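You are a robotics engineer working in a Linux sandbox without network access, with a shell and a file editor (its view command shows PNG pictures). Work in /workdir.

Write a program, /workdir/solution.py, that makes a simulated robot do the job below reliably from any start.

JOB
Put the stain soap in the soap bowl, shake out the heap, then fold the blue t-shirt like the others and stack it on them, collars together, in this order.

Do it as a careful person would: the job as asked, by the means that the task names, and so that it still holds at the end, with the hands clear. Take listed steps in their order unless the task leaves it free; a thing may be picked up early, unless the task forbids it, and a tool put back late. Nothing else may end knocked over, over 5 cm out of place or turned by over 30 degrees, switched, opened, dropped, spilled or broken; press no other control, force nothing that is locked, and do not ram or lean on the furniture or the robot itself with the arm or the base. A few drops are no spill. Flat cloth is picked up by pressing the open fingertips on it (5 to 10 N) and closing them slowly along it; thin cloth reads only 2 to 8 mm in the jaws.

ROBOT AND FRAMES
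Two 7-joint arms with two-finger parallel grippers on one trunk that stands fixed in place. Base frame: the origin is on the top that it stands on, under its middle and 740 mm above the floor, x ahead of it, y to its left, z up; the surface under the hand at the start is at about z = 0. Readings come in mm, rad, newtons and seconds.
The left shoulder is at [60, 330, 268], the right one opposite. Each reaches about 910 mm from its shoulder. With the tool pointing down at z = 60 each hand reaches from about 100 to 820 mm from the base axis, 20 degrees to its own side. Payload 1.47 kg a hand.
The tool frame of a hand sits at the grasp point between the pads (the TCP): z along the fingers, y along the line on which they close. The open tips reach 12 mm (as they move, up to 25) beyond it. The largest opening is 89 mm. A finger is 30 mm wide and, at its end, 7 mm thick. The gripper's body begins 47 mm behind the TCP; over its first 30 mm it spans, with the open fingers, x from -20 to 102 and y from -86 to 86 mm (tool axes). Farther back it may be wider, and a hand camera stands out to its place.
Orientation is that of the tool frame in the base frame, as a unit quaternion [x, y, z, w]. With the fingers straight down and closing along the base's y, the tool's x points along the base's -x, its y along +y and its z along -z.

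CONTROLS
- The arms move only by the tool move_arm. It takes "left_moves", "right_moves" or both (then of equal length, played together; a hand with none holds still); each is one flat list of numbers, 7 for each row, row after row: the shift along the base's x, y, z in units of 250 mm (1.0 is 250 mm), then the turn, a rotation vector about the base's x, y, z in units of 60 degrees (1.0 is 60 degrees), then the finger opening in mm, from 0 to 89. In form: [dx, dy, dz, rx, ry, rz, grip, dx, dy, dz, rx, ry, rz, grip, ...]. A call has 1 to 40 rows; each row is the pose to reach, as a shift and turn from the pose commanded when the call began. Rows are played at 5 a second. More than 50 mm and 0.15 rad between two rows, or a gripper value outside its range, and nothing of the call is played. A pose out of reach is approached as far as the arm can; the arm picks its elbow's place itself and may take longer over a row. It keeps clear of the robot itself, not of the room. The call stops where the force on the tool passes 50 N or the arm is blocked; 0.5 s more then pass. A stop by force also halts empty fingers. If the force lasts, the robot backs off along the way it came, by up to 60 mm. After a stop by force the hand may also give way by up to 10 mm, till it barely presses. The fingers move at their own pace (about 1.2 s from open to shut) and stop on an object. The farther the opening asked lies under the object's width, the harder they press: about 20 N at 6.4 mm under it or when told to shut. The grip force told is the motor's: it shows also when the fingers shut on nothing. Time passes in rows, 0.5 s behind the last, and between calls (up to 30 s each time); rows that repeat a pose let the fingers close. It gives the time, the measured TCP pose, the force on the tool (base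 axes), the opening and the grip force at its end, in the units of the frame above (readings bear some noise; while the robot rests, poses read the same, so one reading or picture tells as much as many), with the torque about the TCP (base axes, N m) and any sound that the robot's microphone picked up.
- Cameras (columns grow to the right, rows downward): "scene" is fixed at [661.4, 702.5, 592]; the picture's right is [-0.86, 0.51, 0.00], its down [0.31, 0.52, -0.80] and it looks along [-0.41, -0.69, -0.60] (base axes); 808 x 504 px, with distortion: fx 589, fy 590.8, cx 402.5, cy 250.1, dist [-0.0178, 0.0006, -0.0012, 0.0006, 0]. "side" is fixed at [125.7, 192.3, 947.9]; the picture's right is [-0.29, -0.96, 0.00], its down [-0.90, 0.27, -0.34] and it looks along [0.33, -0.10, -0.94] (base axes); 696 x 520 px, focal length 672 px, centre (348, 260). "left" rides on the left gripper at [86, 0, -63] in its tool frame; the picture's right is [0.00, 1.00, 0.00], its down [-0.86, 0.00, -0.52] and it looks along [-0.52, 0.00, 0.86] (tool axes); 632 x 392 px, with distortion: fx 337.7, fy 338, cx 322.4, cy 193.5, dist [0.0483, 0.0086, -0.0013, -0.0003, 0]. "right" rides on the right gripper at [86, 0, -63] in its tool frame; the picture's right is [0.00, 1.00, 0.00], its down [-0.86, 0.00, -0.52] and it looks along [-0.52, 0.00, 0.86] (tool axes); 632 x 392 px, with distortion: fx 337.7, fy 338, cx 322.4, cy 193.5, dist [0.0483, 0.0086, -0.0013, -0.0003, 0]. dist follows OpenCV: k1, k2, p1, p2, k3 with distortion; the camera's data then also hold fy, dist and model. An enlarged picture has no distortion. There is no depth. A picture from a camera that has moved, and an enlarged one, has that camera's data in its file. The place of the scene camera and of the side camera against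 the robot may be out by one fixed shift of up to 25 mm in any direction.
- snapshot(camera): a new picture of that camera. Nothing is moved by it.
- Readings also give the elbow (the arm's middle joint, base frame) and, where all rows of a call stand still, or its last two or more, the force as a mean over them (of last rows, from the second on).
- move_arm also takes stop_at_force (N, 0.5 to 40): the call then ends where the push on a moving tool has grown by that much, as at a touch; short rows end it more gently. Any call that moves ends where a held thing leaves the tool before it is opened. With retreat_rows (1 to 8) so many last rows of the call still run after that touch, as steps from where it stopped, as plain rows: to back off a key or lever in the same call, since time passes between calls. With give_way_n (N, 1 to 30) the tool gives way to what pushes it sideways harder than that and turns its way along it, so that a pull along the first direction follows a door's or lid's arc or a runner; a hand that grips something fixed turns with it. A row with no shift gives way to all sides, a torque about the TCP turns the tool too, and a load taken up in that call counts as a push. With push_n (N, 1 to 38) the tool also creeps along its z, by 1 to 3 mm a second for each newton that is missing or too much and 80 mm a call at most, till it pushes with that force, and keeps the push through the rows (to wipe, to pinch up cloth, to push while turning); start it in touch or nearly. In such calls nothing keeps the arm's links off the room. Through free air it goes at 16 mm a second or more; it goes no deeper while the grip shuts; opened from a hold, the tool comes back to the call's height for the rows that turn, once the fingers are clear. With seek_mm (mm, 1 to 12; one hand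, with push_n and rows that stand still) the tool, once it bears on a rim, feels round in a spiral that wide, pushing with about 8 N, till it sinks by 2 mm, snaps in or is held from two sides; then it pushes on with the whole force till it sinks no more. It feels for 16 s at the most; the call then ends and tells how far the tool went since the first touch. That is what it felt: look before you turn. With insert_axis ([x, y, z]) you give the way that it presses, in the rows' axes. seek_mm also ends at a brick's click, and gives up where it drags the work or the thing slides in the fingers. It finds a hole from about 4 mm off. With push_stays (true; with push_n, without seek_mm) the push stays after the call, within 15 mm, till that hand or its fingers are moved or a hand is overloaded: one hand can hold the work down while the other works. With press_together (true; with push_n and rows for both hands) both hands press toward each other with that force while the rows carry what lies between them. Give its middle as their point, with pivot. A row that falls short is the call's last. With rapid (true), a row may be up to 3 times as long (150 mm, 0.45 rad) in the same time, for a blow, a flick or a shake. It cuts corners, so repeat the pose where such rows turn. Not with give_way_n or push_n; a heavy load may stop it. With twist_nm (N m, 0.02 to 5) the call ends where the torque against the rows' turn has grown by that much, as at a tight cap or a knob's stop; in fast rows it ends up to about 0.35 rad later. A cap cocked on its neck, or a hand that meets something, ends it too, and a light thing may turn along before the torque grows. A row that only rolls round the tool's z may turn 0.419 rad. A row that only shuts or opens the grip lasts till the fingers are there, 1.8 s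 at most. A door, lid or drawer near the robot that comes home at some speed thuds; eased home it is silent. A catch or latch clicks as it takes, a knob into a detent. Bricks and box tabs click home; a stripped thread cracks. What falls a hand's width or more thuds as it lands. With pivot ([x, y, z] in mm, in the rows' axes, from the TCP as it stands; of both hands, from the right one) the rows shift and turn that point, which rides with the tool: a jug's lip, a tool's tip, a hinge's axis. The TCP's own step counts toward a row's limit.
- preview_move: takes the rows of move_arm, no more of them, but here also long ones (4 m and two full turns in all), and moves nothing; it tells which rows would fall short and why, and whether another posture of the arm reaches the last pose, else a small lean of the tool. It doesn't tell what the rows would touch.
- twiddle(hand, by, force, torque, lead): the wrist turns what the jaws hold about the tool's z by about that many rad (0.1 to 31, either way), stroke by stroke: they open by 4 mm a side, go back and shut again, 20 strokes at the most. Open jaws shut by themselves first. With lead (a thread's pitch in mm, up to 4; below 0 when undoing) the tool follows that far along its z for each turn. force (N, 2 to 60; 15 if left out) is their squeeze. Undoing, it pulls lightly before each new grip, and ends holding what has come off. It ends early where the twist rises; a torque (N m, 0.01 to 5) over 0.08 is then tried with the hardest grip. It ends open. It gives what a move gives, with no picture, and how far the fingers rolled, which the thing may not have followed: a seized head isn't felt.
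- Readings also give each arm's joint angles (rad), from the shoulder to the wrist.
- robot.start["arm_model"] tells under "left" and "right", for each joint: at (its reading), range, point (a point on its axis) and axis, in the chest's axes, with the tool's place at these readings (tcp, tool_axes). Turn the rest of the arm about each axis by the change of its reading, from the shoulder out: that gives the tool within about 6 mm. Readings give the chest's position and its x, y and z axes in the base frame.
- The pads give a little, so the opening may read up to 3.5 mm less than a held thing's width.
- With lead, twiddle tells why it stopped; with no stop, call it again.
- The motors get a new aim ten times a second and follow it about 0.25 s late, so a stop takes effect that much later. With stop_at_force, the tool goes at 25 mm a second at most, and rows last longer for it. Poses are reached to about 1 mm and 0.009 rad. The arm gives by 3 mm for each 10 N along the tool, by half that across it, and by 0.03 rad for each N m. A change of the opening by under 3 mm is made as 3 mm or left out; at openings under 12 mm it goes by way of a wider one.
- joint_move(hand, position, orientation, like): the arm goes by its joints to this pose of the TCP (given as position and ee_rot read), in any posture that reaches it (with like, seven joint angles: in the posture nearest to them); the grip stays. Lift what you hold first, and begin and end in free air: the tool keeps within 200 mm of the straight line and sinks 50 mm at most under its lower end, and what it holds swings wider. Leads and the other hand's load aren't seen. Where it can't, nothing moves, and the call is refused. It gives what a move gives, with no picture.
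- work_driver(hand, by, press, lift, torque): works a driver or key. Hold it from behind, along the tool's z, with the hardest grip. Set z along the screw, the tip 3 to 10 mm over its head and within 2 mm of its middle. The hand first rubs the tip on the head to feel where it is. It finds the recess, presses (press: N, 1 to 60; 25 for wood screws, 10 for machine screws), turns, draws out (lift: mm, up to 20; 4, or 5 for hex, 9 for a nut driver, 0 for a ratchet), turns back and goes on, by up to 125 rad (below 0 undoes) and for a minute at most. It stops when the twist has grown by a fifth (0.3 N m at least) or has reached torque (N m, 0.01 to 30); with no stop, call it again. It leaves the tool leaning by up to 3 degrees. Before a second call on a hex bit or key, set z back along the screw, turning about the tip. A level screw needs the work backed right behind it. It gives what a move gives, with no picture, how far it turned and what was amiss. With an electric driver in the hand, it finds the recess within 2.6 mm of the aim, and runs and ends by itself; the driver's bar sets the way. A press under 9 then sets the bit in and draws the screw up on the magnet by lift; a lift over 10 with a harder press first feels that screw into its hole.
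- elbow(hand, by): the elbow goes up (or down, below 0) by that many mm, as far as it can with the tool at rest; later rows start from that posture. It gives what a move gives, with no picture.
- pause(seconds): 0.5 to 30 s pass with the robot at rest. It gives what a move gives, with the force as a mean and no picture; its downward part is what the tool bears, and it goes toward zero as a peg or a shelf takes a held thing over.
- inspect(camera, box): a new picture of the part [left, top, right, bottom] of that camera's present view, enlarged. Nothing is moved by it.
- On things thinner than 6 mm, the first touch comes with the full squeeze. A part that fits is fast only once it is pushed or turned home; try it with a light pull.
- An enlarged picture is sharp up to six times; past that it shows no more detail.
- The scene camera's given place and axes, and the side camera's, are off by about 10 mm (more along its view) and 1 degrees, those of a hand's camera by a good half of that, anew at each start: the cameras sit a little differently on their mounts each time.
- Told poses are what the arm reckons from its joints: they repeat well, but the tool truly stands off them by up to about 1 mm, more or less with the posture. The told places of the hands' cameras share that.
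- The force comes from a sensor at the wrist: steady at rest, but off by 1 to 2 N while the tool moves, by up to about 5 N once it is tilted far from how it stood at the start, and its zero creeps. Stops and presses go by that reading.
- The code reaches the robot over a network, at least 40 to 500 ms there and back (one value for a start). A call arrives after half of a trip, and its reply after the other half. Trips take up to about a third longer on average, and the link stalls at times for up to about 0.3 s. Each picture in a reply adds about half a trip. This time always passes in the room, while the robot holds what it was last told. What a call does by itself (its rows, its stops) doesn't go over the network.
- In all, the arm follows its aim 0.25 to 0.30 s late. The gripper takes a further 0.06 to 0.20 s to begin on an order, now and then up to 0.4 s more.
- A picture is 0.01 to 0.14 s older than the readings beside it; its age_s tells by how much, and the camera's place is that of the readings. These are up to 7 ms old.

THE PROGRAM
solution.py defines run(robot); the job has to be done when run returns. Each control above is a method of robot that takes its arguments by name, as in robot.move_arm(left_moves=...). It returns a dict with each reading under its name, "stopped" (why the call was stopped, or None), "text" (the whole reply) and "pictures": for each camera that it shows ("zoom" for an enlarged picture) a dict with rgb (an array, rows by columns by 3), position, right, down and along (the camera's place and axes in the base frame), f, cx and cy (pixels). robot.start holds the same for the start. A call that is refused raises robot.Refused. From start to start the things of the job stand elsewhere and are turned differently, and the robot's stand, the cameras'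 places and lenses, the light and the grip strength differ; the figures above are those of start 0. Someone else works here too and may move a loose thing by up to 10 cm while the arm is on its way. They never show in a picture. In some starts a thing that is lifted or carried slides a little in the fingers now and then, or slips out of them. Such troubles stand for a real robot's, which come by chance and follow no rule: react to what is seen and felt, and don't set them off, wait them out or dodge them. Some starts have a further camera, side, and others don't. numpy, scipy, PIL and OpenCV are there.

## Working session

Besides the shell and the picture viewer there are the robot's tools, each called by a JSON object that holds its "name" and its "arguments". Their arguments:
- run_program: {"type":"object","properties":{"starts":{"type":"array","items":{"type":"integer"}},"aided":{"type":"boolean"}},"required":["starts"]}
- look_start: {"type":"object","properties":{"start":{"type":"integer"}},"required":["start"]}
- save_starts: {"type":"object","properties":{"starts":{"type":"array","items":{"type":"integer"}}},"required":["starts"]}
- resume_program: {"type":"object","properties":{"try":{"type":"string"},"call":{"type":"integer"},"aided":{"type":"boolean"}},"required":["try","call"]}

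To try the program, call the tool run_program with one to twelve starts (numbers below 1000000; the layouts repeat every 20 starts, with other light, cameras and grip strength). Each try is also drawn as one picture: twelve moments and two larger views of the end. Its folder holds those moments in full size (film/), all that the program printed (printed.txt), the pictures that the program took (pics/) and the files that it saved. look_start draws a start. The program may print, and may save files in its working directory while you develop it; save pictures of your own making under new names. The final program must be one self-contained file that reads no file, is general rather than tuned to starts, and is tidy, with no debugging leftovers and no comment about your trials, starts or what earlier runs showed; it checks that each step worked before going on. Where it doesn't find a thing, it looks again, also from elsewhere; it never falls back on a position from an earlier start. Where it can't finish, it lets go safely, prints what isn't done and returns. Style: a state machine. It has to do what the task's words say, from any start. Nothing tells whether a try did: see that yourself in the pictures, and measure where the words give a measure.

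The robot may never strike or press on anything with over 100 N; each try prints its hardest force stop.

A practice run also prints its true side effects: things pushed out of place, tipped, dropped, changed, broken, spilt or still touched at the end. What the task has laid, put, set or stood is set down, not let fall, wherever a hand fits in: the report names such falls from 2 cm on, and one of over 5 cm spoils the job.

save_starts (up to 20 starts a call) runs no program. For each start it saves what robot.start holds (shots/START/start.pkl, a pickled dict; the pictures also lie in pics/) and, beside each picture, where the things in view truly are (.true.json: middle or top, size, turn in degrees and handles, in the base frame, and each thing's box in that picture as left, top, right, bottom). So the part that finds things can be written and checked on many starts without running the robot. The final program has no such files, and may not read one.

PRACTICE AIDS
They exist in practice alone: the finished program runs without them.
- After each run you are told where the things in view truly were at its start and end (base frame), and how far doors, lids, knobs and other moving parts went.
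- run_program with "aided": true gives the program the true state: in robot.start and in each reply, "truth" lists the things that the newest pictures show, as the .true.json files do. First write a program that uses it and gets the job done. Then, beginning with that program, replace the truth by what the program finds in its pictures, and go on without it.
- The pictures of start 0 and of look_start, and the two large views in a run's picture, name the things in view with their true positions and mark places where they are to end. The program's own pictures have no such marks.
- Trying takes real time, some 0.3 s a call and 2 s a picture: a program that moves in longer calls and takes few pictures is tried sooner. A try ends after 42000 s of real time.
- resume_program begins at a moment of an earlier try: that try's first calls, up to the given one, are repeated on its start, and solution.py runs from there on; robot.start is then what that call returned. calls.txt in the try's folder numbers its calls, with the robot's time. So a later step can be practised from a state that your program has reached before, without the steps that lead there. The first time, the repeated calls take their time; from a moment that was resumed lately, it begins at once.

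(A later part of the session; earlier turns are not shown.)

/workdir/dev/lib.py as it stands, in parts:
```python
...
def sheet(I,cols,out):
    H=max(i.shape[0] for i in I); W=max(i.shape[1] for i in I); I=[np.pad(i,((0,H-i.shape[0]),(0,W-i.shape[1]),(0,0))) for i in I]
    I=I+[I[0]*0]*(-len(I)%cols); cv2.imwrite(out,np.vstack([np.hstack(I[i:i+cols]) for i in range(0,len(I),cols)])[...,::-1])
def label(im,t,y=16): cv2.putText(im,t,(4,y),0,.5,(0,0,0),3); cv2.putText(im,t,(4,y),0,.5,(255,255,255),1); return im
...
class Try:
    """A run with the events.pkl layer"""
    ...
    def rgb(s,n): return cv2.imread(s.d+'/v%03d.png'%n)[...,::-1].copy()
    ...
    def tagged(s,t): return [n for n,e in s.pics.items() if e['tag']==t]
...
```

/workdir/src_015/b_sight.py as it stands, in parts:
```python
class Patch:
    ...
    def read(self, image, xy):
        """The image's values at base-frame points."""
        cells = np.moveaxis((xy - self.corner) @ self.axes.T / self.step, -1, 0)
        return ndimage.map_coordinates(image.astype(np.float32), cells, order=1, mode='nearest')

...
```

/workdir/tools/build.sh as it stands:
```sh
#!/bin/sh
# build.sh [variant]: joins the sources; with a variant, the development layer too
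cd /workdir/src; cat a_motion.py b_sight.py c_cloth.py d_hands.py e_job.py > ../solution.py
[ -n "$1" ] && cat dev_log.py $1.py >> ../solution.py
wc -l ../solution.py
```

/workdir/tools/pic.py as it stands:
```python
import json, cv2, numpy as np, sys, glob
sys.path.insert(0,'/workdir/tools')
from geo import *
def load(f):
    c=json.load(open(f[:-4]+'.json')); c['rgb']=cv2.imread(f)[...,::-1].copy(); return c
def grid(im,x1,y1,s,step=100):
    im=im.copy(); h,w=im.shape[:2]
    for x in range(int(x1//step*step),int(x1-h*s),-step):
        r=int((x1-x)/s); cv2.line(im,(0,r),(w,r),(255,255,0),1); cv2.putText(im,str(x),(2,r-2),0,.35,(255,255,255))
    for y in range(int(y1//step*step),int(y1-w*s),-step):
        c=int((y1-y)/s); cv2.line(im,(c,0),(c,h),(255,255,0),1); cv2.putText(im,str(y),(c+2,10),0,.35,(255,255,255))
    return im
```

```bash
cd /workdir; for s in 82 92 2 12; do echo == $s; awk '/^spot/{f=1} f{print}' runs/016_start$s/log.txt | grep -vE "snapshot" | cut -c1-420 | grep -E "take|AT|TROUBLE|preview|short|meet|REF"; done; python - <<'E'
exec(open('/workdir/dev/lib.py').read())
I=[]
for a in ('82','92','2','12'):
    T=Try('/workdir/runs/016_start'+a)
    for n in T.tagged('dry'):
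        if T.pics[n]['camera']=='scene': I.append(label(T.rgb(n),'%s %d'%(a,n)))
sheet([cv2.resize(i,None,fx=.8,fy=.8) for i in I],2,'/workdir/view/a.png')
E
```

```text
== 82
  preview every row is in reach
take cost 80.3 {'left': ([484, -265, 2], 2, 7, '->', [874, 159, 79], [-4, -6, 2, 38, -25, 7, -20, -32, -2], 24), 'right': ([336, -265, 4], 165, 17, '->', [726, 166, 77], [8, -15, -13, 52, -32, -28, 34, -19, -20], 24)}
AT 2 {'left': [0, 0, 0], 'right': [0, 0, -1]}
AT 3 {'left': [0, 0, 1], 'right': [0, 0, 0]}
AT 4 {'left': [0, -1, 0], 'right': [0, 0, 0]}
AT 5 {'left': [0, 0, 0], 'right': [0, 0, 0]}
AT 6 {'left': [0, 0, 1], 'right': [0, 0, -1]}
AT 7 {'left': [0, 0, 0], 'right': [0, -1, 0]}
AT 8 {'left': [0, 0, 1], 'right': [0, 0, 1]}
AT 9 {'left': [0, 1, -1], 'right': [0, 1, 0]}
AT 10 {'left': [0, 0, 0], 'right': [0, 1, 0]}
== 92
  preview every row is in reach
take cost 77.2 {'left': ([494, -205, 0], 11, 1, '->', [917, 136, 82], [1, 0, 11, 10, -33, 0, -31, -43, 22], 12), 'right': ([346, -205, 4], 161, 17, '->', [771, 113, 82], [8, -15, -18, 44, -64, -31, 39, -42, -29], 12)}
AT 2 {'left': [0, 0, 0], 'right': [-1, 0, -1]}
AT 3 {'left': [0, 0, -1], 'right': [0, 0, -1]}
AT 4 {'left': [0, -1, 0], 'right': [0, 0, 0]}
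AT 5 {'left': [0, 0, 0], 'right': [0, 0, 0]}
AT 6 {'left': [1, -1, 0], 'right': [0, 0, 0]}
AT 7 {'left': [0, 0, 0], 'right': [0, 0, 0]}
AT 8 {'left': [1, 0, -1], 'right': [0, 0, 0]}
AT 9 {'left': [0, 0, 0], 'right': [0, 0, 0]}
AT 10 {'left': [0, 0, 0], 'right': [-1, 0, 0]}
== 2
  preview every row is in reach
take cost 79.2 {'left': ([484, -265, 2], 0, 8, '->', [873, 157, 79], [-3, -8, 0, 23, -16, 12, -21, -29, -1], 24), 'right': ([336, -265, 4], 165, 17, '->', [725, 164, 77], [8, -15, -13, 52, -32, -28, 33, -19, -20], 24)}
AT 2 {'left': [1, -1, 1], 'right': [0, 0, 0]}
AT 3 {'left': [0, 0, -1], 'right': [0, 0, 0]}
AT 4 {'left': [0, 0, 0], 'right': [1, 0, -1]}
AT 5 {'left': [0, -1, 1], 'right': [0, 0, 0]}
AT 6 {'left': [0, 0, 0], 'right': [0, 0, 0]}
AT 7 {'left': [1, 1, 0], 'right': [1, -1, 0]}
AT 8 {'left': [1, 1, 1], 'right': [0, 0, -1]}
AT 9 {'left': [1, 1, 0], 'right': [0, 0, 0]}
AT 10 {'left': [0, -1, -1], 'right': [0, 0, 0]}
== 12
  preview every row is in reach
take cost 75.7 {'left': ([494, -205, 1], -17, 3, '->', [916, 138, 81], [1, 3, -17, -35, -27, -26, -28, -39, -3], 12), 'right': ([346, -205, 3], 170, 16, '->', [770, 116, 82], [9, -13, -9, 42, -58, -11, 47, -33, -17], 12)}
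AT 2 {'left': [0, 0, 0], 'right': [0, -1, 0]}
AT 3 {'left': [0, 0, 0], 'right': [0, 0, -1]}
AT 4 {'left': [0, -1, 0], 'right': [1, 0, 0]}
AT 5 {'left': [-1, 0, -1], 'right': [0, 0, -1]}
AT 6 {'left': [0, 0, 1], 'right': [0, 0, 0]}
AT 7 {'left': [0, 1, 1], 'right': [-1, 1, 0]}
AT 8 {'left': [0, 1, 1], 'right': [0, 0, 1]}
AT 9 {'left': [0, 1, 1], 'right': [0, 0, -1]}
AT 10 {'left': [0, 1, 0], 'right': [0, 0, -1]}
  43 move_arm t 86.0 real 5 8  L [906, 107, 193] 9.2 [-0.4, -0.6, -0.6] R [768, 59, 184] 9.2 [-0.5, 1.4, -1.7]  ['left hand out of reach, approached as far as the arm can: row 1 (row 1: the arm is stretched; short by 5.0 mm and 0.07 rad)'] | q [0.3, 1.4, -0.3, 0.4, 0.6, 0.7, 0.1] [-0.1, 1.1, 1.0, 1.2, -0.4, 0.4, -2.6]
```

View /workdir/view/a.png

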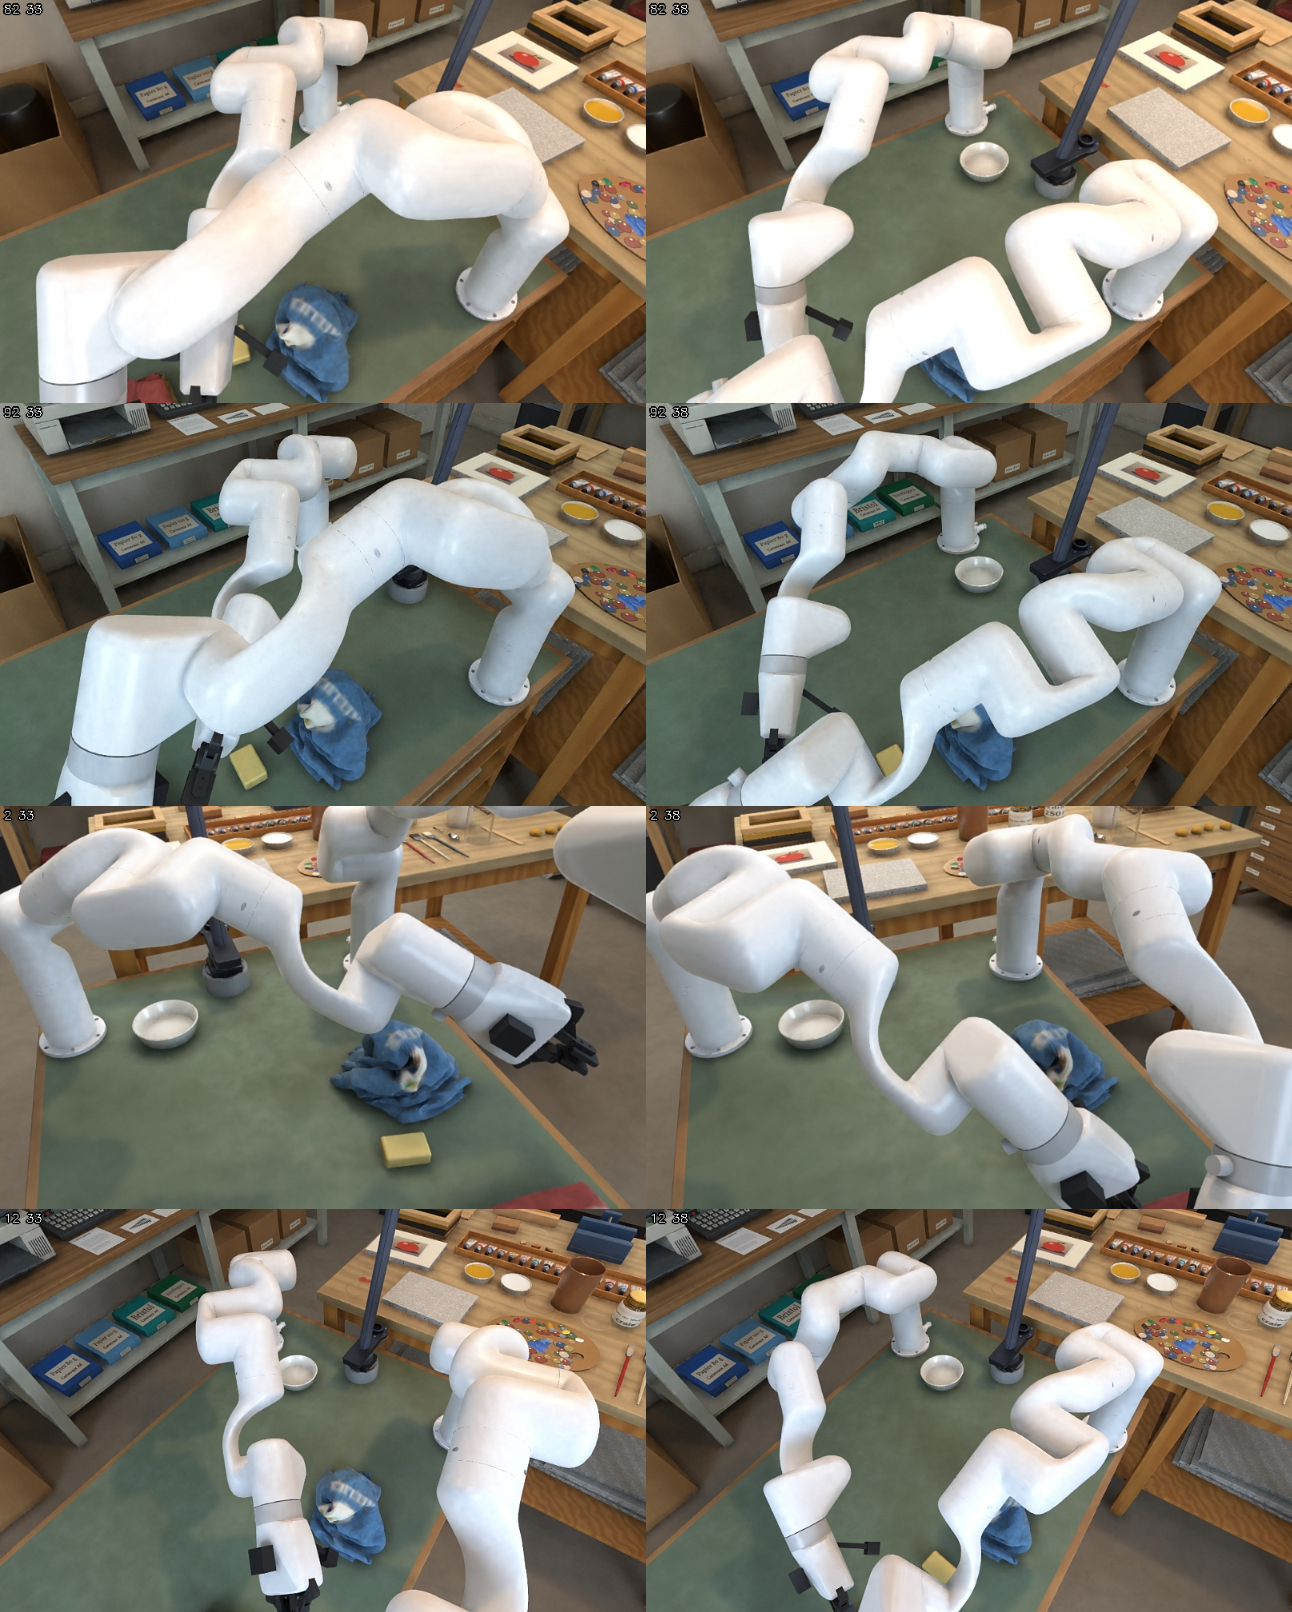

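```bash
cd /workdir; tools/build.sh v016
```

```text
1495 ../solution.py
```

{"name": "run_program", "arguments": {"starts": [102,112,122,132,104,106,109,111,113,114,117,299], "aided": true}}

```text
start 102: the program ran to its end; ended at 481 s after 202 calls; force stops 0; side effects: none; picture: runs/017_start102/film.png
truly, at the start (base frame, mm): stain soap middle [559.0, 149.0, 13.0], turned -105.0 degrees; bowl top [119.0, -149.0, 5.0], turned -53.0 degrees; blue painting t-shirt middle [422.0, 212.0, 35.0], its own corners (two of the hem, then the upper outer ends) [[412.0, 292.0, 2.0], [443.0, 221.0, 1.0], [327.0, 179.0, 1.0], [483.0, 284.0, 3.0]], the middle of its top edge [386.0, 112.0, 2.0], 17% lying open
truly, at the end (base frame, mm): stain soap middle [121.0, -146.0, 18.0], turned -150.0 degrees; bowl top [119.0, -149.0, 5.0], turned -53.0 degrees; blue painting t-shirt middle [797.0, 242.0, 56.0], its own corners (two of the hem, then the upper outer ends) [[847.0, 115.0, 50.0], [775.0, 115.0, 56.0], [734.0, 280.0, 60.0], [872.0, 286.0, 54.0]], the middle of its top edge [775.0, 134.0, 63.0], 26% lying open

start 112: the program ran to its end; ended at 451 s after 161 calls; force stops 0; side effects: none; picture: runs/017_start112/film.png
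truly, at the start (base frame, mm): stain soap middle [586.0, 172.0, 13.0], turned -96.0 degrees; bowl top [125.0, -153.0, 5.0], turned -119.0 degrees; blue painting t-shirt middle [410.0, 200.0, 35.0], its own corners (two of the hem, then the upper outer ends) [[419.0, 280.0, 2.0], [433.0, 202.0, 1.0], [310.0, 190.0, 1.0], [486.0, 255.0, 3.0]], the middle of its top edge [351.0, 111.0, 2.0], 17% lying open
truly, at the end (base frame, mm): stain soap middle [127.0, -149.0, 18.0], turned -141.0 degrees; bowl top [125.0, -153.0, 5.0], turned -119.0 degrees; blue painting t-shirt middle [831.0, 197.0, 56.0], its own corners (two of the hem, then the upper outer ends) [[897.0, 85.0, 52.0], [805.0, 72.0, 62.0], [849.0, 215.0, 61.0], [842.0, 222.0, 52.0]], the middle of its top edge [836.0, 82.0, 52.0], 27% lying open

start 122: the program ran to its end; ended at 466 s after 179 calls; force stops 0; side effects: none; picture: runs/017_start122/film.png
truly, at the start (base frame, mm): stain soap middle [559.0, 149.0, 13.0], turned -105.0 degrees; bowl top [119.0, -149.0, 5.0], turned -53.0 degrees; blue painting t-shirt middle [422.0, 212.0, 35.0], its own corners (two of the hem, then the upper outer ends) [[412.0, 292.0, 2.0], [443.0, 221.0, 1.0], [327.0, 179.0, 1.0], [483.0, 284.0, 3.0]], the middle of its top edge [386.0, 112.0, 2.0], 17% lying open; soap bowl middle [119.0, -149.0, 18.0], turned -53.0 degrees
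truly, at the end (base frame, mm): stain soap middle [120.0, -146.0, 18.0], turned -169.0 degrees; bowl top [119.0, -149.0, 5.0], turned -53.0 degrees; blue painting t-shirt middle [807.0, 228.0, 57.0], its own corners (two of the hem, then the upper outer ends) [[846.0, 101.0, 51.0], [762.0, 104.0, 48.0], [745.0, 270.0, 50.0], [866.0, 282.0, 50.0]], the middle of its top edge [777.0, 131.0, 75.0], 26% lying open
Trouble in carrying the soap: stopped in row 10 (left hand): the held thing left the tool; the commanded pose is now the measured one

start 132: the program ran to its end; ended at 438 s after 181 calls; force stops 1, the hardest at 63 N; side effects: none; picture: runs/017_start132/film.png
truly, at the start (base frame, mm): stain soap middle [586.0, 172.0, 13.0], turned -96.0 degrees; bowl top [125.0, -153.0, 5.0], turned -119.0 degrees; blue painting t-shirt middle [410.0, 200.0, 35.0], its own corners (two of the hem, then the upper outer ends) [[419.0, 280.0, 2.0], [433.0, 203.0, 1.0], [310.0, 190.0, 1.0], [486.0, 255.0, 3.0]], the middle of its top edge [351.0, 111.0, 2.0], 17% lying open
truly, at the end (base frame, mm): stain soap middle [128.0, -149.0, 18.0], turned -141.0 degrees; bowl top [125.0, -153.0, 5.0], turned -119.0 degrees; blue painting t-shirt middle [345.0, 30.0, 11.0], its own corners (two of the hem, then the upper outer ends) [[321.0, -211.0, 2.0], [453.0, 1.0, 15.0], [388.0, 85.0, 13.0], [544.0, 18.0, 1.0]], the middle of its top edge [342.0, 197.0, 17.0], 42% lying open
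Trouble in check_packet: a move fell short
Trouble in letting go: a move fell short
Trouble in survey: stopped (left hand): the force on the tool passed its limit at 63 N (the readings are from after the stop) (hand on the other arm); the commanded pose is now the measured one
cap

start 104: the program ran to its end; ended at 627 s after 267 calls; force stops 0; side effects: none; picture: runs/017_start104/film.png
truly, at the start (base frame, mm): stain soap middle [448.0, -125.0, 13.0], turned -19.0 degrees; bowl top [211.0, 319.0, 5.0], turned 155.0 degrees; blue painting t-shirt middle [582.0, 86.0, 35.0], its own corners (two of the hem, then the upper outer ends) [[662.0, 79.0, 2.0], [586.0, 63.0, 1.0], [569.0, 185.0, 1.0], [640.0, 11.0, 3.0]], the middle of its top edge [491.0, 141.0, 2.0], 17% lying open; folded red t-shirt middle [478.0, -323.0, 31.0], turned 72.0 degrees; folded yellow t-shirt middle [474.0, -315.0, 10.0], turned 71.0 degrees; soap bowl middle [211.0, 319.0, 18.0], turned 155.0 degrees
truly, at the end (base frame, mm): stain soap middle [218.0, 309.0, 18.0], turned -20.0 degrees; bowl top [212.0, 317.0, 5.0], turned 154.0 degrees; blue painting t-shirt middle [495.0, -328.0, 55.0], its own corners (two of the hem, then the upper outer ends) [[350.0, -356.0, 65.0], [371.0, -250.0, 50.0], [504.0, -290.0, 50.0], [534.0, -440.0, 61.0]], the middle of its top edge [391.0, -307.0, 60.0], 26% lying open; folded red t-shirt middle [477.0, -325.0, 31.0], turned 72.0 degrees; folded yellow t-shirt middle [473.0, -315.0, 10.0], turned 71.0 degrees; small canvas middle [380.0, 670.0, 129.0], turned -3.0 degrees; soap bowl middle [212.0, 317.0, 18.0], turned 154.0 degrees
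cap

start 106: the program ran to its end; ended at 337 s after 142 calls; force stops 0; side effects: none; picture: runs/017_start106/film.png
truly, at the start (base frame, mm): stain soap middle [440.0, -188.0, 13.0], turned 51.0 degrees; bowl top [228.0, 275.0, 5.0], turned 160.0 degrees; blue painting t-shirt middle [574.0, 91.0, 35.0], its own corners (two of the hem, then the upper outer ends) [[655.0, 96.0, 2.0], [582.0, 69.0, 1.0], [546.0, 187.0, 1.0], [643.0, 26.0, 3.0]], the middle of its top edge [476.0, 132.0, 2.0], 17% lying open; soap bowl middle [228.0, 275.0, 18.0], turned 160.0 degrees; folded red t-shirt middle [479.0, -396.0, 31.0], turned 79.0 degrees; folded yellow t-shirt middle [474.0, -383.0, 10.0], turned 78.0 degrees
truly, at the end (base frame, mm): stain soap middle [235.0, 275.0, 18.0], turned 5.0 degrees; bowl top [228.0, 275.0, 5.0], turned 160.0 degrees; blue painting t-shirt middle [493.0, -397.0, 57.0], its own corners (two of the hem, then the upper outer ends) [[375.0, -420.0, 69.0], [394.0, -349.0, 50.0], [504.0, -395.0, 46.0], [511.0, -477.0, 50.0]], the middle of its top edge [384.0, -367.0, 55.0], 25% lying open; small canvas middle [380.0, 670.0, 129.0], turned -3.0 degrees; folded red t-shirt middle [479.0, -396.0, 31.0], turned 79.0 degrees; soap bowl middle [228.0, 275.0, 18.0], turned 160.0 degrees; folded yellow t-shirt middle [474.0, -383.0, 10.0], turned 78.0 degrees

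start 109: the program ran to its end; ended at 353 s after 156 calls; force stops 0; side effects: none; picture: runs/017_start109/film.png
truly, at the start (base frame, mm): stain soap middle [472.0, -263.0, 13.0], turned 5.0 degrees; bowl top [210.0, 205.0, 5.0], turned -166.0 degrees; blue painting t-shirt middle [544.0, -21.0, 35.0], its own corners (two of the hem, then the upper outer ends) [[623.0, -37.0, 2.0], [545.0, -44.0, 1.0], [542.0, 79.0, 1.0], [593.0, -102.0, 3.0]], the middle of its top edge [460.0, 45.0, 2.0], 17% lying open; soap bowl middle [210.0, 205.0, 18.0], turned -166.0 degrees; folded red t-shirt middle [479.0, -444.0, 31.0], turned 72.0 degrees
truly, at the end (base frame, mm): stain soap middle [212.0, 206.0, 18.0], turned -22.0 degrees; bowl top [210.0, 205.0, 5.0], turned -166.0 degrees; blue painting t-shirt middle [493.0, -438.0, 56.0], its own corners (two of the hem, then the upper outer ends) [[353.0, -437.0, 58.0], [376.0, -397.0, 58.0], [523.0, -441.0, 61.0], [523.0, -454.0, 47.0]], the middle of its top edge [387.0, -404.0, 59.0], 27% lying open; small canvas middle [380.0, 570.0, 129.0], turned -3.0 degrees; folded red t-shirt middle [479.0, -444.0, 31.0], turned 72.0 degrees; folded yellow t-shirt middle [474.0, -436.0, 10.0], turned 71.0 degrees; soap bowl middle [210.0, 205.0, 18.0], turned -166.0 degrees
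Trouble in carrying the soap: stopped in row 4 (right hand): the held thing left the tool; the commanded pose is now the measured one

start 111: the program ran to its end; ended at 318 s after 143 calls; force stops 0; side effects: none; picture: runs/017_start111/film.png
truly, at the start (base frame, mm): stain soap middle [499.0, -306.0, 13.0], turned -162.0 degrees; bowl top [263.0, 270.0, 5.0], turned -171.0 degrees; blue painting t-shirt middle [486.0, -85.0, 35.0], its own corners (two of the hem, then the upper outer ends) [[561.0, -114.0, 2.0], [483.0, -108.0, 1.0], [500.0, 14.0, 1.0], [521.0, -173.0, 3.0]], the middle of its top edge [414.0, -7.0, 2.0], 18% lying open; soap bowl middle [263.0, 270.0, 18.0], turned -171.0 degrees
truly, at the end (base frame, mm): stain soap middle [264.0, 270.0, 18.0], turned -161.0 degrees; bowl top [263.0, 270.0, 5.0], turned -171.0 degrees; blue painting t-shirt middle [527.0, -496.0, 56.0], its own corners (two of the hem, then the upper outer ends) [[412.0, -540.0, 56.0], [397.0, -473.0, 64.0], [536.0, -483.0, 46.0], [577.0, -536.0, 50.0]], the middle of its top edge [413.0, -512.0, 56.0], 27% lying open; small canvas middle [380.0, 570.0, 129.0], turned -3.0 degrees; soap bowl middle [263.0, 270.0, 18.0], turned -171.0 degrees; folded red t-shirt middle [513.0, -505.0, 31.0], turned 102.0 degrees; folded yellow t-shirt middle [503.0, -508.0, 10.0], turned 101.0 degrees

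start 113: the program ran to its end; ended at 336 s after 143 calls; force stops 0; side effects: none; picture: runs/017_start113/film.png
truly, at the start (base frame, mm): stain soap middle [479.0, -313.0, 13.0], turned 31.0 degrees; bowl top [200.0, 226.0, 5.0], turned 170.0 degrees; blue painting t-shirt middle [492.0, -61.0, 35.0], its own corners (two of the hem, then the upper outer ends) [[571.0, -44.0, 2.0], [503.0, -82.0, 1.0], [450.0, 29.0, 1.0], [570.0, -115.0, 3.0]], the middle of its top edge [389.0, -36.0, 2.0], 17% lying open; folded red t-shirt middle [476.0, -527.0, 31.0], turned 85.0 degrees; soap bowl middle [200.0, 226.0, 18.0], turned 170.0 degrees; folded yellow t-shirt middle [470.0, -518.0, 10.0], turned 83.0 degrees
truly, at the end (base frame, mm): stain soap middle [204.0, 224.0, 18.0], turned -14.0 degrees; bowl top [200.0, 226.0, 5.0], turned 170.0 degrees; blue painting t-shirt middle [486.0, -517.0, 56.0], its own corners (two of the hem, then the upper outer ends) [[355.0, -558.0, 57.0], [365.0, -489.0, 56.0], [515.0, -501.0, 55.0], [506.0, -574.0, 50.0]], the middle of its top edge [375.0, -504.0, 58.0], 27% lying open; small canvas middle [380.0, 570.0, 129.0], turned -3.0 degrees; folded red t-shirt middle [476.0, -527.0, 31.0], turned 85.0 degrees; folded yellow t-shirt middle [470.0, -518.0, 10.0], turned 83.0 degrees; soap bowl middle [200.0, 226.0, 18.0], turned 170.0 degrees

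start 114: the program ran to its end; ended at 292 s after 142 calls; force stops 0; side effects: none; picture: runs/017_start114/film.png
truly, at the start (base frame, mm): stain soap middle [407.0, -235.0, 13.0], turned -127.0 degrees; bowl top [195.0, 224.0, 5.0], turned -163.0 degrees; blue painting t-shirt middle [443.0, 1.0, 35.0], its own corners (two of the hem, then the upper outer ends) [[521.0, -20.0, 2.0], [443.0, -23.0, 1.0], [448.0, 101.0, 1.0], [487.0, -83.0, 3.0]], the middle of its top edge [364.0, 71.0, 2.0], 17% lying open; soap bowl middle [195.0, 224.0, 18.0], turned -163.0 degrees; folded red t-shirt middle [439.0, -479.0, 31.0], turned 80.0 degrees; folded yellow t-shirt middle [433.0, -466.0, 10.0], turned 78.0 degrees
truly, at the end (base frame, mm): stain soap middle [199.0, 223.0, 18.0], turned 144.0 degrees; bowl top [195.0, 224.0, 5.0], turned -163.0 degrees; blue painting t-shirt middle [451.0, -477.0, 57.0], its own corners (two of the hem, then the upper outer ends) [[332.0, -473.0, 54.0], [340.0, -431.0, 52.0], [456.0, -466.0, 46.0], [459.0, -524.0, 50.0]], the middle of its top edge [337.0, -449.0, 56.0], 27% lying open; small canvas middle [330.0, 620.0, 129.0], turned -3.0 degrees; folded red t-shirt middle [439.0, -479.0, 31.0], turned 80.0 degrees; folded yellow t-shirt middle [433.0, -466.0, 10.0], turned 78.0 degrees; soap bowl middle [195.0, 224.0, 18.0], turned -163.0 degrees

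start 117: the program ran to its end; ended at 372 s after 159 calls; force stops 0; side effects: none; picture: runs/017_start117/film.png
truly, at the start (base frame, mm): stain soap middle [486.0, -161.0, 13.0], turned -64.0 degrees; bowl top [224.0, 367.0, 5.0], turned 163.0 degrees; blue painting t-shirt middle [485.0, 17.0, 35.0], its own corners (two of the hem, then the upper outer ends) [[561.0, -9.0, 2.0], [483.0, -6.0, 1.0], [497.0, 117.0, 1.0], [522.0, -70.0, 3.0]], the middle of its top edge [411.0, 94.0, 2.0], 17% lying open; folded red t-shirt middle [511.0, -370.0, 31.0], turned 75.0 degrees; folded yellow t-shirt middle [505.0, -359.0, 10.0], turned 74.0 degrees; soap bowl middle [224.0, 367.0, 18.0], turned 163.0 degrees
truly, at the end (base frame, mm): stain soap middle [231.0, 371.0, 18.0], turned -154.0 degrees; bowl top [224.0, 367.0, 5.0], turned 163.0 degrees; blue painting t-shirt middle [522.0, -370.0, 56.0], its own corners (two of the hem, then the upper outer ends) [[383.0, -392.0, 65.0], [411.0, -306.0, 61.0], [539.0, -373.0, 56.0], [535.0, -431.0, 54.0]], the middle of its top edge [418.0, -316.0, 61.0], 28% lying open; soap bowl middle [224.0, 367.0, 18.0], turned 163.0 degrees; folded red t-shirt middle [511.0, -370.0, 31.0], turned 75.0 degrees; folded yellow t-shirt middle [505.0, -359.0, 10.0], turned 74.0 degrees

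start 299: the program ran to its end; ended at 345 s after 146 calls; force stops 0; side effects: none; picture: runs/017_start299/film.png
truly, at the start (base frame, mm): stain soap middle [493.0, -156.0, 13.0], turned 89.0 degrees; bowl top [220.0, 365.0, 5.0], turned -169.0 degrees; blue painting t-shirt middle [496.0, 17.0, 35.0], its own corners (two of the hem, then the upper outer ends) [[576.0, 25.0, 2.0], [504.0, -4.0, 1.0], [465.0, 113.0, 1.0], [566.0, -46.0, 3.0]], the middle of its top edge [397.0, 56.0, 2.0], 17% lying open; soap bowl middle [220.0, 365.0, 18.0], turned -169.0 degrees; folded red t-shirt middle [509.0, -409.0, 31.0], turned 77.0 degrees; folded yellow t-shirt middle [503.0, -397.0, 10.0], turned 76.0 degrees
truly, at the end (base frame, mm): stain soap middle [224.0, 365.0, 18.0], turned 45.0 degrees; bowl top [220.0, 365.0, 5.0], turned -169.0 degrees; blue painting t-shirt middle [523.0, -411.0, 56.0], its own corners (two of the hem, then the upper outer ends) [[393.0, -427.0, 51.0], [408.0, -356.0, 58.0], [533.0, -434.0, 47.0], [561.0, -461.0, 48.0]], the middle of its top edge [421.0, -362.0, 63.0], 28% lying open; soap bowl middle [220.0, 365.0, 18.0], turned -169.0 degrees; folded red t-shirt middle [509.0, -409.0, 31.0], turned 77.0 degrees; folded yellow t-shirt middle [503.0, -397.0, 10.0], turned 76.0 degrees
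```

```bash
cd /workdir; for s in 102 112 122 132 104 106 109 111 113 114 117 299; do echo == $s $(grep -E "^STATE" runs/017_start$s/log.txt | awk '{printf "%s ",$2}'); grep -E "MEASURE|CAP|END" runs/017_start$s/log.txt | cut -c1-220; done
```

```text
== 102 survey put_soap check_soap size_up shake_out size_up shake_out size_up shake_out size_up lay_flat turn_round size_up lay_flat size_up fold_side check_sides fold_side check_sides fold_half check_packet stack check_stack
MEASURE check_sides [407.5, -66.7, 90.1, 477.0, 197.2] out 12 excess -10 pile [802.5, 225.1, 86.9, 227.6, 202.5] rel [-313, 379]
MEASURE check_packet [404.3, -189.2, 90.6, 239.1, 209.3] out 4 excess -11 pile [801.7, 226.7, 87.4, 226.8, 203.7] rel [-433, 378]
MEASURE check_stack [801.2, 237.7, 88.9, 228.1, 210.8] out 15 excess -0 pile [801.7, 226.7, 87.4, 226.8, 203.7] rel [11, 1]
END 480.9 real 6454
== 112 survey put_soap check_soap size_up shake_out size_up lay_flat turn_round size_up lay_flat size_up fold_side check_sides fold_side check_sides fold_half check_packet stack check_stack
MEASURE check_sides [433.8, -52.2, 78.7, 472.6, 188.7] out 11 excess -11 pile [833.2, 186.3, 98.2, 226.3, 203.1] rel [-179, 429]
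MEASURE check_packet [408.3, -180.5, 82.3, 229.8, 204.6] out 7 excess -8 pile [833.3, 185.2, 99.1, 227.2, 205.9] rel [-294, 478]
MEASURE check_stack [836.5, 193.2, 97.5, 227.3, 224.6] out 8 excess -7 pile [833.3, 185.2, 99.1, 227.2, 205.9] rel [7, -4]
END 450.9 real 6073
== 122 survey put_soap check_soap put_soap check_soap size_up shake_out size_up lay_flat turn_round size_up lay_flat size_up fold_side check_sides fold_side check_sides fold_half check_packet stack check_stack
MEASURE check_sides [394.8, -0.4, 85.3, 465.4, 188.2] out 11 excess -11 pile [803.8, 224.9, 86.9, 227.6, 204.5] rel [-247, 396]
MEASURE check_packet [385.2, -116.3, 83.8, 232.2, 202.2] out 7 excess -8 pile [802.9, 226.0, 87.4, 227.3, 204.0] rel [-361, 402]
MEASURE check_stack [808.1, 221.7, 88.0, 225.9, 211.3] out 7 excess -8 pile [802.9, 226.0, 87.4, 227.3, 204.0] rel [-4, -5]
END 465.5 real 5921
== 132 survey put_soap check_soap size_up shake_out size_up lay_flat turn_round size_up lay_flat size_up fold_side check_sides fold_side check_sides fold_half check_packet survey survey size_up shake_out size_up shake_out
MEASURE check_sides [406.7, -2.6, 91.4, 475.9, 181.1] out 10 excess -12 pile [835.1, 185.6, 98.1, 227.3, 203.9] rel [-126, 450]
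CAP
END 438.1 real 5851
== 104 survey put_soap check_soap size_up shake_out size_up lay_flat size_up fold_side check_sides fold_side check_sides fold_half check_packet size_up shake_out size_up shake_out size_up shake_out size_up lay_flat size_up fold_side check_sides fold_side check_sides fold_half check_packet stack check_stack fetch
MEASURE check_sides [390.8, 36.2, 5.1, 483.8, 196.1] out 15 excess -7 pile [477.5, -320.9, -18.8, 227.6, 205.3] rel [-197, 310]
MEASURE check_packet [269.5, 32.6, 4.9, 243.1, 222.0] out 17 excess 2 pile [476.8, -320.1, -18.4, 227.8, 204.7] rel [-308, 269]
MEASURE check_sides [402.7, 63.7, 10.7, 467.1, 185.2] out 14 excess -8 pile [476.8, -320.1, -18.4, 227.8, 204.7] rel [-191, 341]
MEASURE check_packet [287.0, 45.4, 8.5, 239.1, 198.2] out 12 excess -3 pile [476.0, -322.4, -18.1, 227.4, 204.7] rel [-294, 291]
MEASURE check_stack [485.8, -323.9, -16.7, 232.7, 194.3] out 17 excess 2 pile [476.0, -322.4, -18.1, 227.4, 204.7] rel [10, 2]
CAP
END 626.7 real 8145
== 106 survey put_soap check_soap size_up shake_out size_up lay_flat size_up fold_side check_sides fold_side check_sides fold_half check_packet stack check_stack
MEASURE check_sides [385.9, -8.2, -0.4, 477.6, 191.0] out 10 excess -12 pile [479.1, -394.1, -11.2, 227.1, 204.9] rel [-166, 360]
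MEASURE check_packet [262.5, -7.0, -1.5, 234.8, 207.4] out 3 excess -12 pile [478.2, -392.9, -11.2, 227.3, 204.8] rel [-286, 337]
MEASURE check_stack [488.1, -392.6, -8.8, 222.2, 213.3] out 12 excess -3 pile [478.2, -392.9, -11.2, 227.3, 204.8] rel [10, 2]
END 336.4 real 4883
== 109 survey put_soap check_soap put_soap check_soap size_up shake_out size_up lay_flat size_up fold_side check_sides fold_side check_sides fold_half check_packet stack check_stack
MEASURE check_sides [391.3, -47.0, 9.0, 480.7, 186.4] out 8 excess -14 pile [478.1, -444.8, -18.7, 227.7, 204.5] rel [-210, 349]
MEASURE check_packet [270.6, -66.5, 7.9, 238.8, 208.4] out 5 excess -10 pile [478.4, -444.1, -18.6, 227.2, 205.2] rel [-317, 292]
MEASURE check_stack [481.7, -439.9, -16.4, 233.1, 215.1] out 7 excess -8 pile [478.4, -444.1, -18.6, 227.2, 205.2] rel [2, 5]
END 353.4 real 5031
== 111 survey put_soap check_soap size_up shake_out size_up lay_flat size_up fold_side check_sides fold_side check_sides fold_half check_packet stack check_stack
MEASURE check_sides [361.1, -6.5, 1.8, 483.3, 195.9] out 9 excess -13 pile [513.8, -503.7, 11.1, 225.9, 202.6] rel [-54, 517]
MEASURE check_packet [238.3, -10.1, 3.9, 235.2, 210.5] out 4 excess -11 pile [515.3, -502.7, 11.6, 227.7, 205.8] rel [-172, 538]
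MEASURE check_stack [519.9, -498.8, 13.5, 231.4, 218.1] out 9 excess -6 pile [515.3, -502.7, 11.6, 227.7, 205.8] rel [5, 3]
END 317.9 real 4599
== 113 survey put_soap check_soap size_up shake_out size_up lay_flat size_up fold_side check_sides fold_side check_sides fold_half check_packet stack check_stack
MEASURE check_sides [395.4, -57.2, -5.1, 479.4, 195.6] out 9 excess -13 pile [475.6, -526.9, -5.7, 227.9, 204.2] rel [-126, 459]
MEASURE check_packet [276.1, -47.2, -4.8, 237.8, 215.6] out 3 excess -12 pile [474.5, -525.4, -5.4, 227.3, 205.3] rel [-242, 457]
MEASURE check_stack [476.5, -519.1, -2.6, 229.9, 226.8] out 7 excess -8 pile [474.5, -525.4, -5.4, 227.3, 205.3] rel [1, 6]
END 336.1 real 4864
== 114 survey put_soap check_soap size_up shake_out size_up lay_flat size_up fold_side check_sides fold_side check_sides fold_half check_packet stack check_stack
MEASURE check_sides [377.8, -43.7, -0.9, 484.7, 192.1] out 8 excess -14 pile [438.8, -478.0, -11.1, 227.0, 204.2] rel [-143, 414]
MEASURE check_packet [256.6, -39.7, 1.3, 235.8, 206.9] out 3 excess -12 pile [438.2, -476.7, -10.8, 227.0, 205.1] rel [-260, 395]
MEASURE check_stack [443.8, -476.6, -11.2, 231.1, 219.0] out 10 excess -5 pile [438.2, -476.7, -10.8, 227.0, 205.1] rel [6, 1]
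END 291.7 real 4390
== 117 survey put_soap check_soap put_soap check_soap size_up shake_out size_up lay_flat size_up fold_side check_sides fold_side check_sides fold_half check_packet stack check_stack
MEASURE check_sides [382.1, 33.3, 0.0, 480.9, 194.7] out 9 excess -13 pile [510.0, -366.4, -15.5, 226.9, 205.1] rel [-230, 351]
MEASURE check_packet [262.0, 32.9, 1.8, 239.3, 213.2] out 5 excess -10 pile [510.5, -366.6, -15.4, 227.4, 204.9] rel [-346, 319]
MEASURE check_stack [513.9, -364.6, -18.4, 233.7, 221.7] out 4 excess -11 pile [510.5, -366.6, -15.4, 227.4, 204.9] rel [3, 3]
END 372.0 real 5008
== 299 survey put_soap check_soap size_up shake_out size_up lay_flat size_up fold_side check_sides fold_side check_sides fold_half check_packet stack check_stack
MEASURE check_sides [396.2, 36.1, -1.8, 483.3, 196.0] out 10 excess -12 pile [508.7, -406.7, -13.7, 227.4, 205.1] rel [-214, 403]
MEASURE check_packet [272.5, 42.4, 2.5, 235.7, 218.8] out 5 excess -10 pile [508.9, -405.7, -13.7, 227.0, 204.6] rel [-336, 380]
MEASURE check_stack [516.9, -406.5, -13.6, 226.7, 220.5] out 5 excess -10 pile [508.9, -405.7, -13.7, 227.0, 204.6] rel [8, 1]
END 344.7 real 4801
```

```bash
cd /workdir; python dev/stacks.py 102 112 122 104 106 109 111 113 114 117 299 2>&1 | cut -c1-260
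```

```text
102 rel [11, 1] ang 2 true middle [16, 7] neck [-93, 25] 63.0 hem [[-109, -48], [-112, 24]] top 82.0 pile err [1, 1] -1
      take cost 90.1 {'left': ([479, -277, 2], -6, 8, '->', [873, 162, 77], [-6, -6, -6, 22, -30, -2, -11, -33, -4], 24), 'right': ([331, -285, 4], -158, 17, '->', [725, 162, 83], [9, -15, 22, 61, -30, 17, 49, -24, 20], 24)}
112 rel [7, -4] ang -2 true middle [11, 2] neck [-104, 17] 52.0 hem [[-111, -43], [-108, 50]] top 98.0 pile err [-1, 2] -1
      take cost 104.7 {'left': ([470, -277, 1], -7, 7, '->', [916, 138, 81], [-6, -3, 0, 30, -34, 13, -21, -44, 6], 12), 'right': ([323, -258, 3], 161, 13, '->', [770, 113, 82], [-2, -13, -12, 32, -64, -38, 31, -40, -17], 12)}
122 rel [-4, -5] ang 1 true middle [2, -4] neck [-96, 23] 75.0 hem [[-123, -47], [-123, 37]] top 81.0 pile err [0, 0] -1
      take cost 65.5 {'left': ([449, -217, 0], 5, 2, '->', [874, 156, 81], [2, -1, 11, 8, -30, -4, -27, -35, 20], 24), 'right': ([304, -182, 2], 169, 9, '->', [727, 182, 84], [5, -8, -4, 39, -50, -1, 54, -36, 1], 24)}
104 rel [10, 2] ang 1 true middle [18, 3] neck [-87, -9] 60.0 hem [[-111, -69], [-124, 39]] top 83.0 pile err [-2, 2] 0
      take cost 18.0 {'left': ([185, 105, 1], 91, 6, '->', [437, -232, 74], [5, 4, -7, 35, -21, -11, 20, -10, -14], 0), 'right': ([196, -43, 2], -81, 8, '->', [381, -369, 72], [5, 6, 0, 33, -10, 0, 14, -4, -2], 0)}
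106 rel [10, 2] ang 2 true middle [14, 2] neck [-99, 10] 55.0 hem [[-98, -43], [-92, 30]] top 90.0 pile err [-1, 3] 0
      take cost 22.0 {'left': ([176, 69, 1], 77, 7, '->', [432, -308, 73], [5, -5, -11, 47, -28, -26, 20, -5, -11], 0), 'right': ([172, -79, 2], -78, 8, '->', [404, -454, 72], [8, -2, 13, 26, -2, 12, 14, -2, 20], 0)}
109 rel [2, 5] ang 2 true middle [11, 10] neck [-100, 10] 59.0 hem [[-122, -32], [-112, 13]] top 81.0 pile err [-1, 0] -1
      take cost 39.5 {'left': ([166, -6, 1], 82, 7, '->', [437, -352, 76], [4, -5, -16, 61, -7, -20, 22, -16, -14], 24), 'right': ([194, -152, 1], -78, 4, '->', [397, -495, 71], [0, -4, 4, 26, -3, 6, 9, 6, 0], 24)}
111 rel [5, 3] ang 2 true middle [16, 6] neck [-99, 14] 56.0 hem [[-106, -13], [-107, 55]] top 87.0 pile err [3, 2] 0
      take cost 40.1 {'left': ([146, 58, 2], 82, 8, '->', [441, -442, 80], [3, -7, -11, 16, -60, -16, 3, -49, -10], 12), 'right': ([151, -90, 2], -79, 7, '->', [466, -588, 75], [6, -4, 8, 16, -2, -1, 23, -2, 17], 12)}
113 rel [1, 6] ang 3 true middle [9, 11] neck [-103, 14] 58.0 hem [[-118, -41], [-114, 28]] top 83.0 pile err [-2, 1] 0
      take cost 41.2 {'left': ([190, 34, 1], 73, 8, '->', [416, -446, 81], [7, -5, -12, 43, -41, -25, 25, -39, -11], 24), 'right': ([184, -114, 1], -87, 7, '->', [409, -594, 75], [6, -4, 8, 18, 1, -1, 29, 9, 17], 24)}
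114 rel [5, 1] ang -0 true middle [11, 4] neck [-106, 12] 56.0 hem [[-106, -13], [-106, 30]] top 84.0 pile err [-1, 2] -1
      take cost 33.9 {'left': ([163, 32, 2], 75, 8, '->', [388, -392, 77], [5, -7, -15, 47, -34, -24, 24, -23, -28], 12), 'right': ([166, -116, 2], -76, 11, '->', [360, -537, 72], [10, -6, 13, 19, -12, 2, 10, 11, 20], 12)}
117 rel [3, 3] ang -3 true middle [11, 3] neck [-104, 28] 61.0 hem [[-118, -54], [-113, 36]] top 87.0 pile err [-1, 3] 0
      take cost 28.2 {'left': ([166, 104, 0], 74, 2, '->', [466, -277, 73], [2, 0, -18, 39, -36, -24, 15, 3, -20], 0), 'right': ([169, -44, 1], -75, 8, '->', [425, -420, 72], [8, 2, 13, 13, 0, 8, 15, 8, 20], 0)}
299 rel [8, 1] ang 0 true middle [14, 1] neck [-96, 26] 63.0 hem [[-109, -44], [-110, 29]] top 83.0 pile err [-1, 3] -1
      take cost 31.9 {'left': ([180, 112, 0], 93, 2, '->', [465, -319, 73], [2, 0, 0, 40, -38, -12, 23, -2, -3], 12), 'right': ([182, -36, 1], -76, 8, '->', [426, -462, 72], [8, 1, 11, 13, 2, 8, 15, -1, 20], 12)}
```

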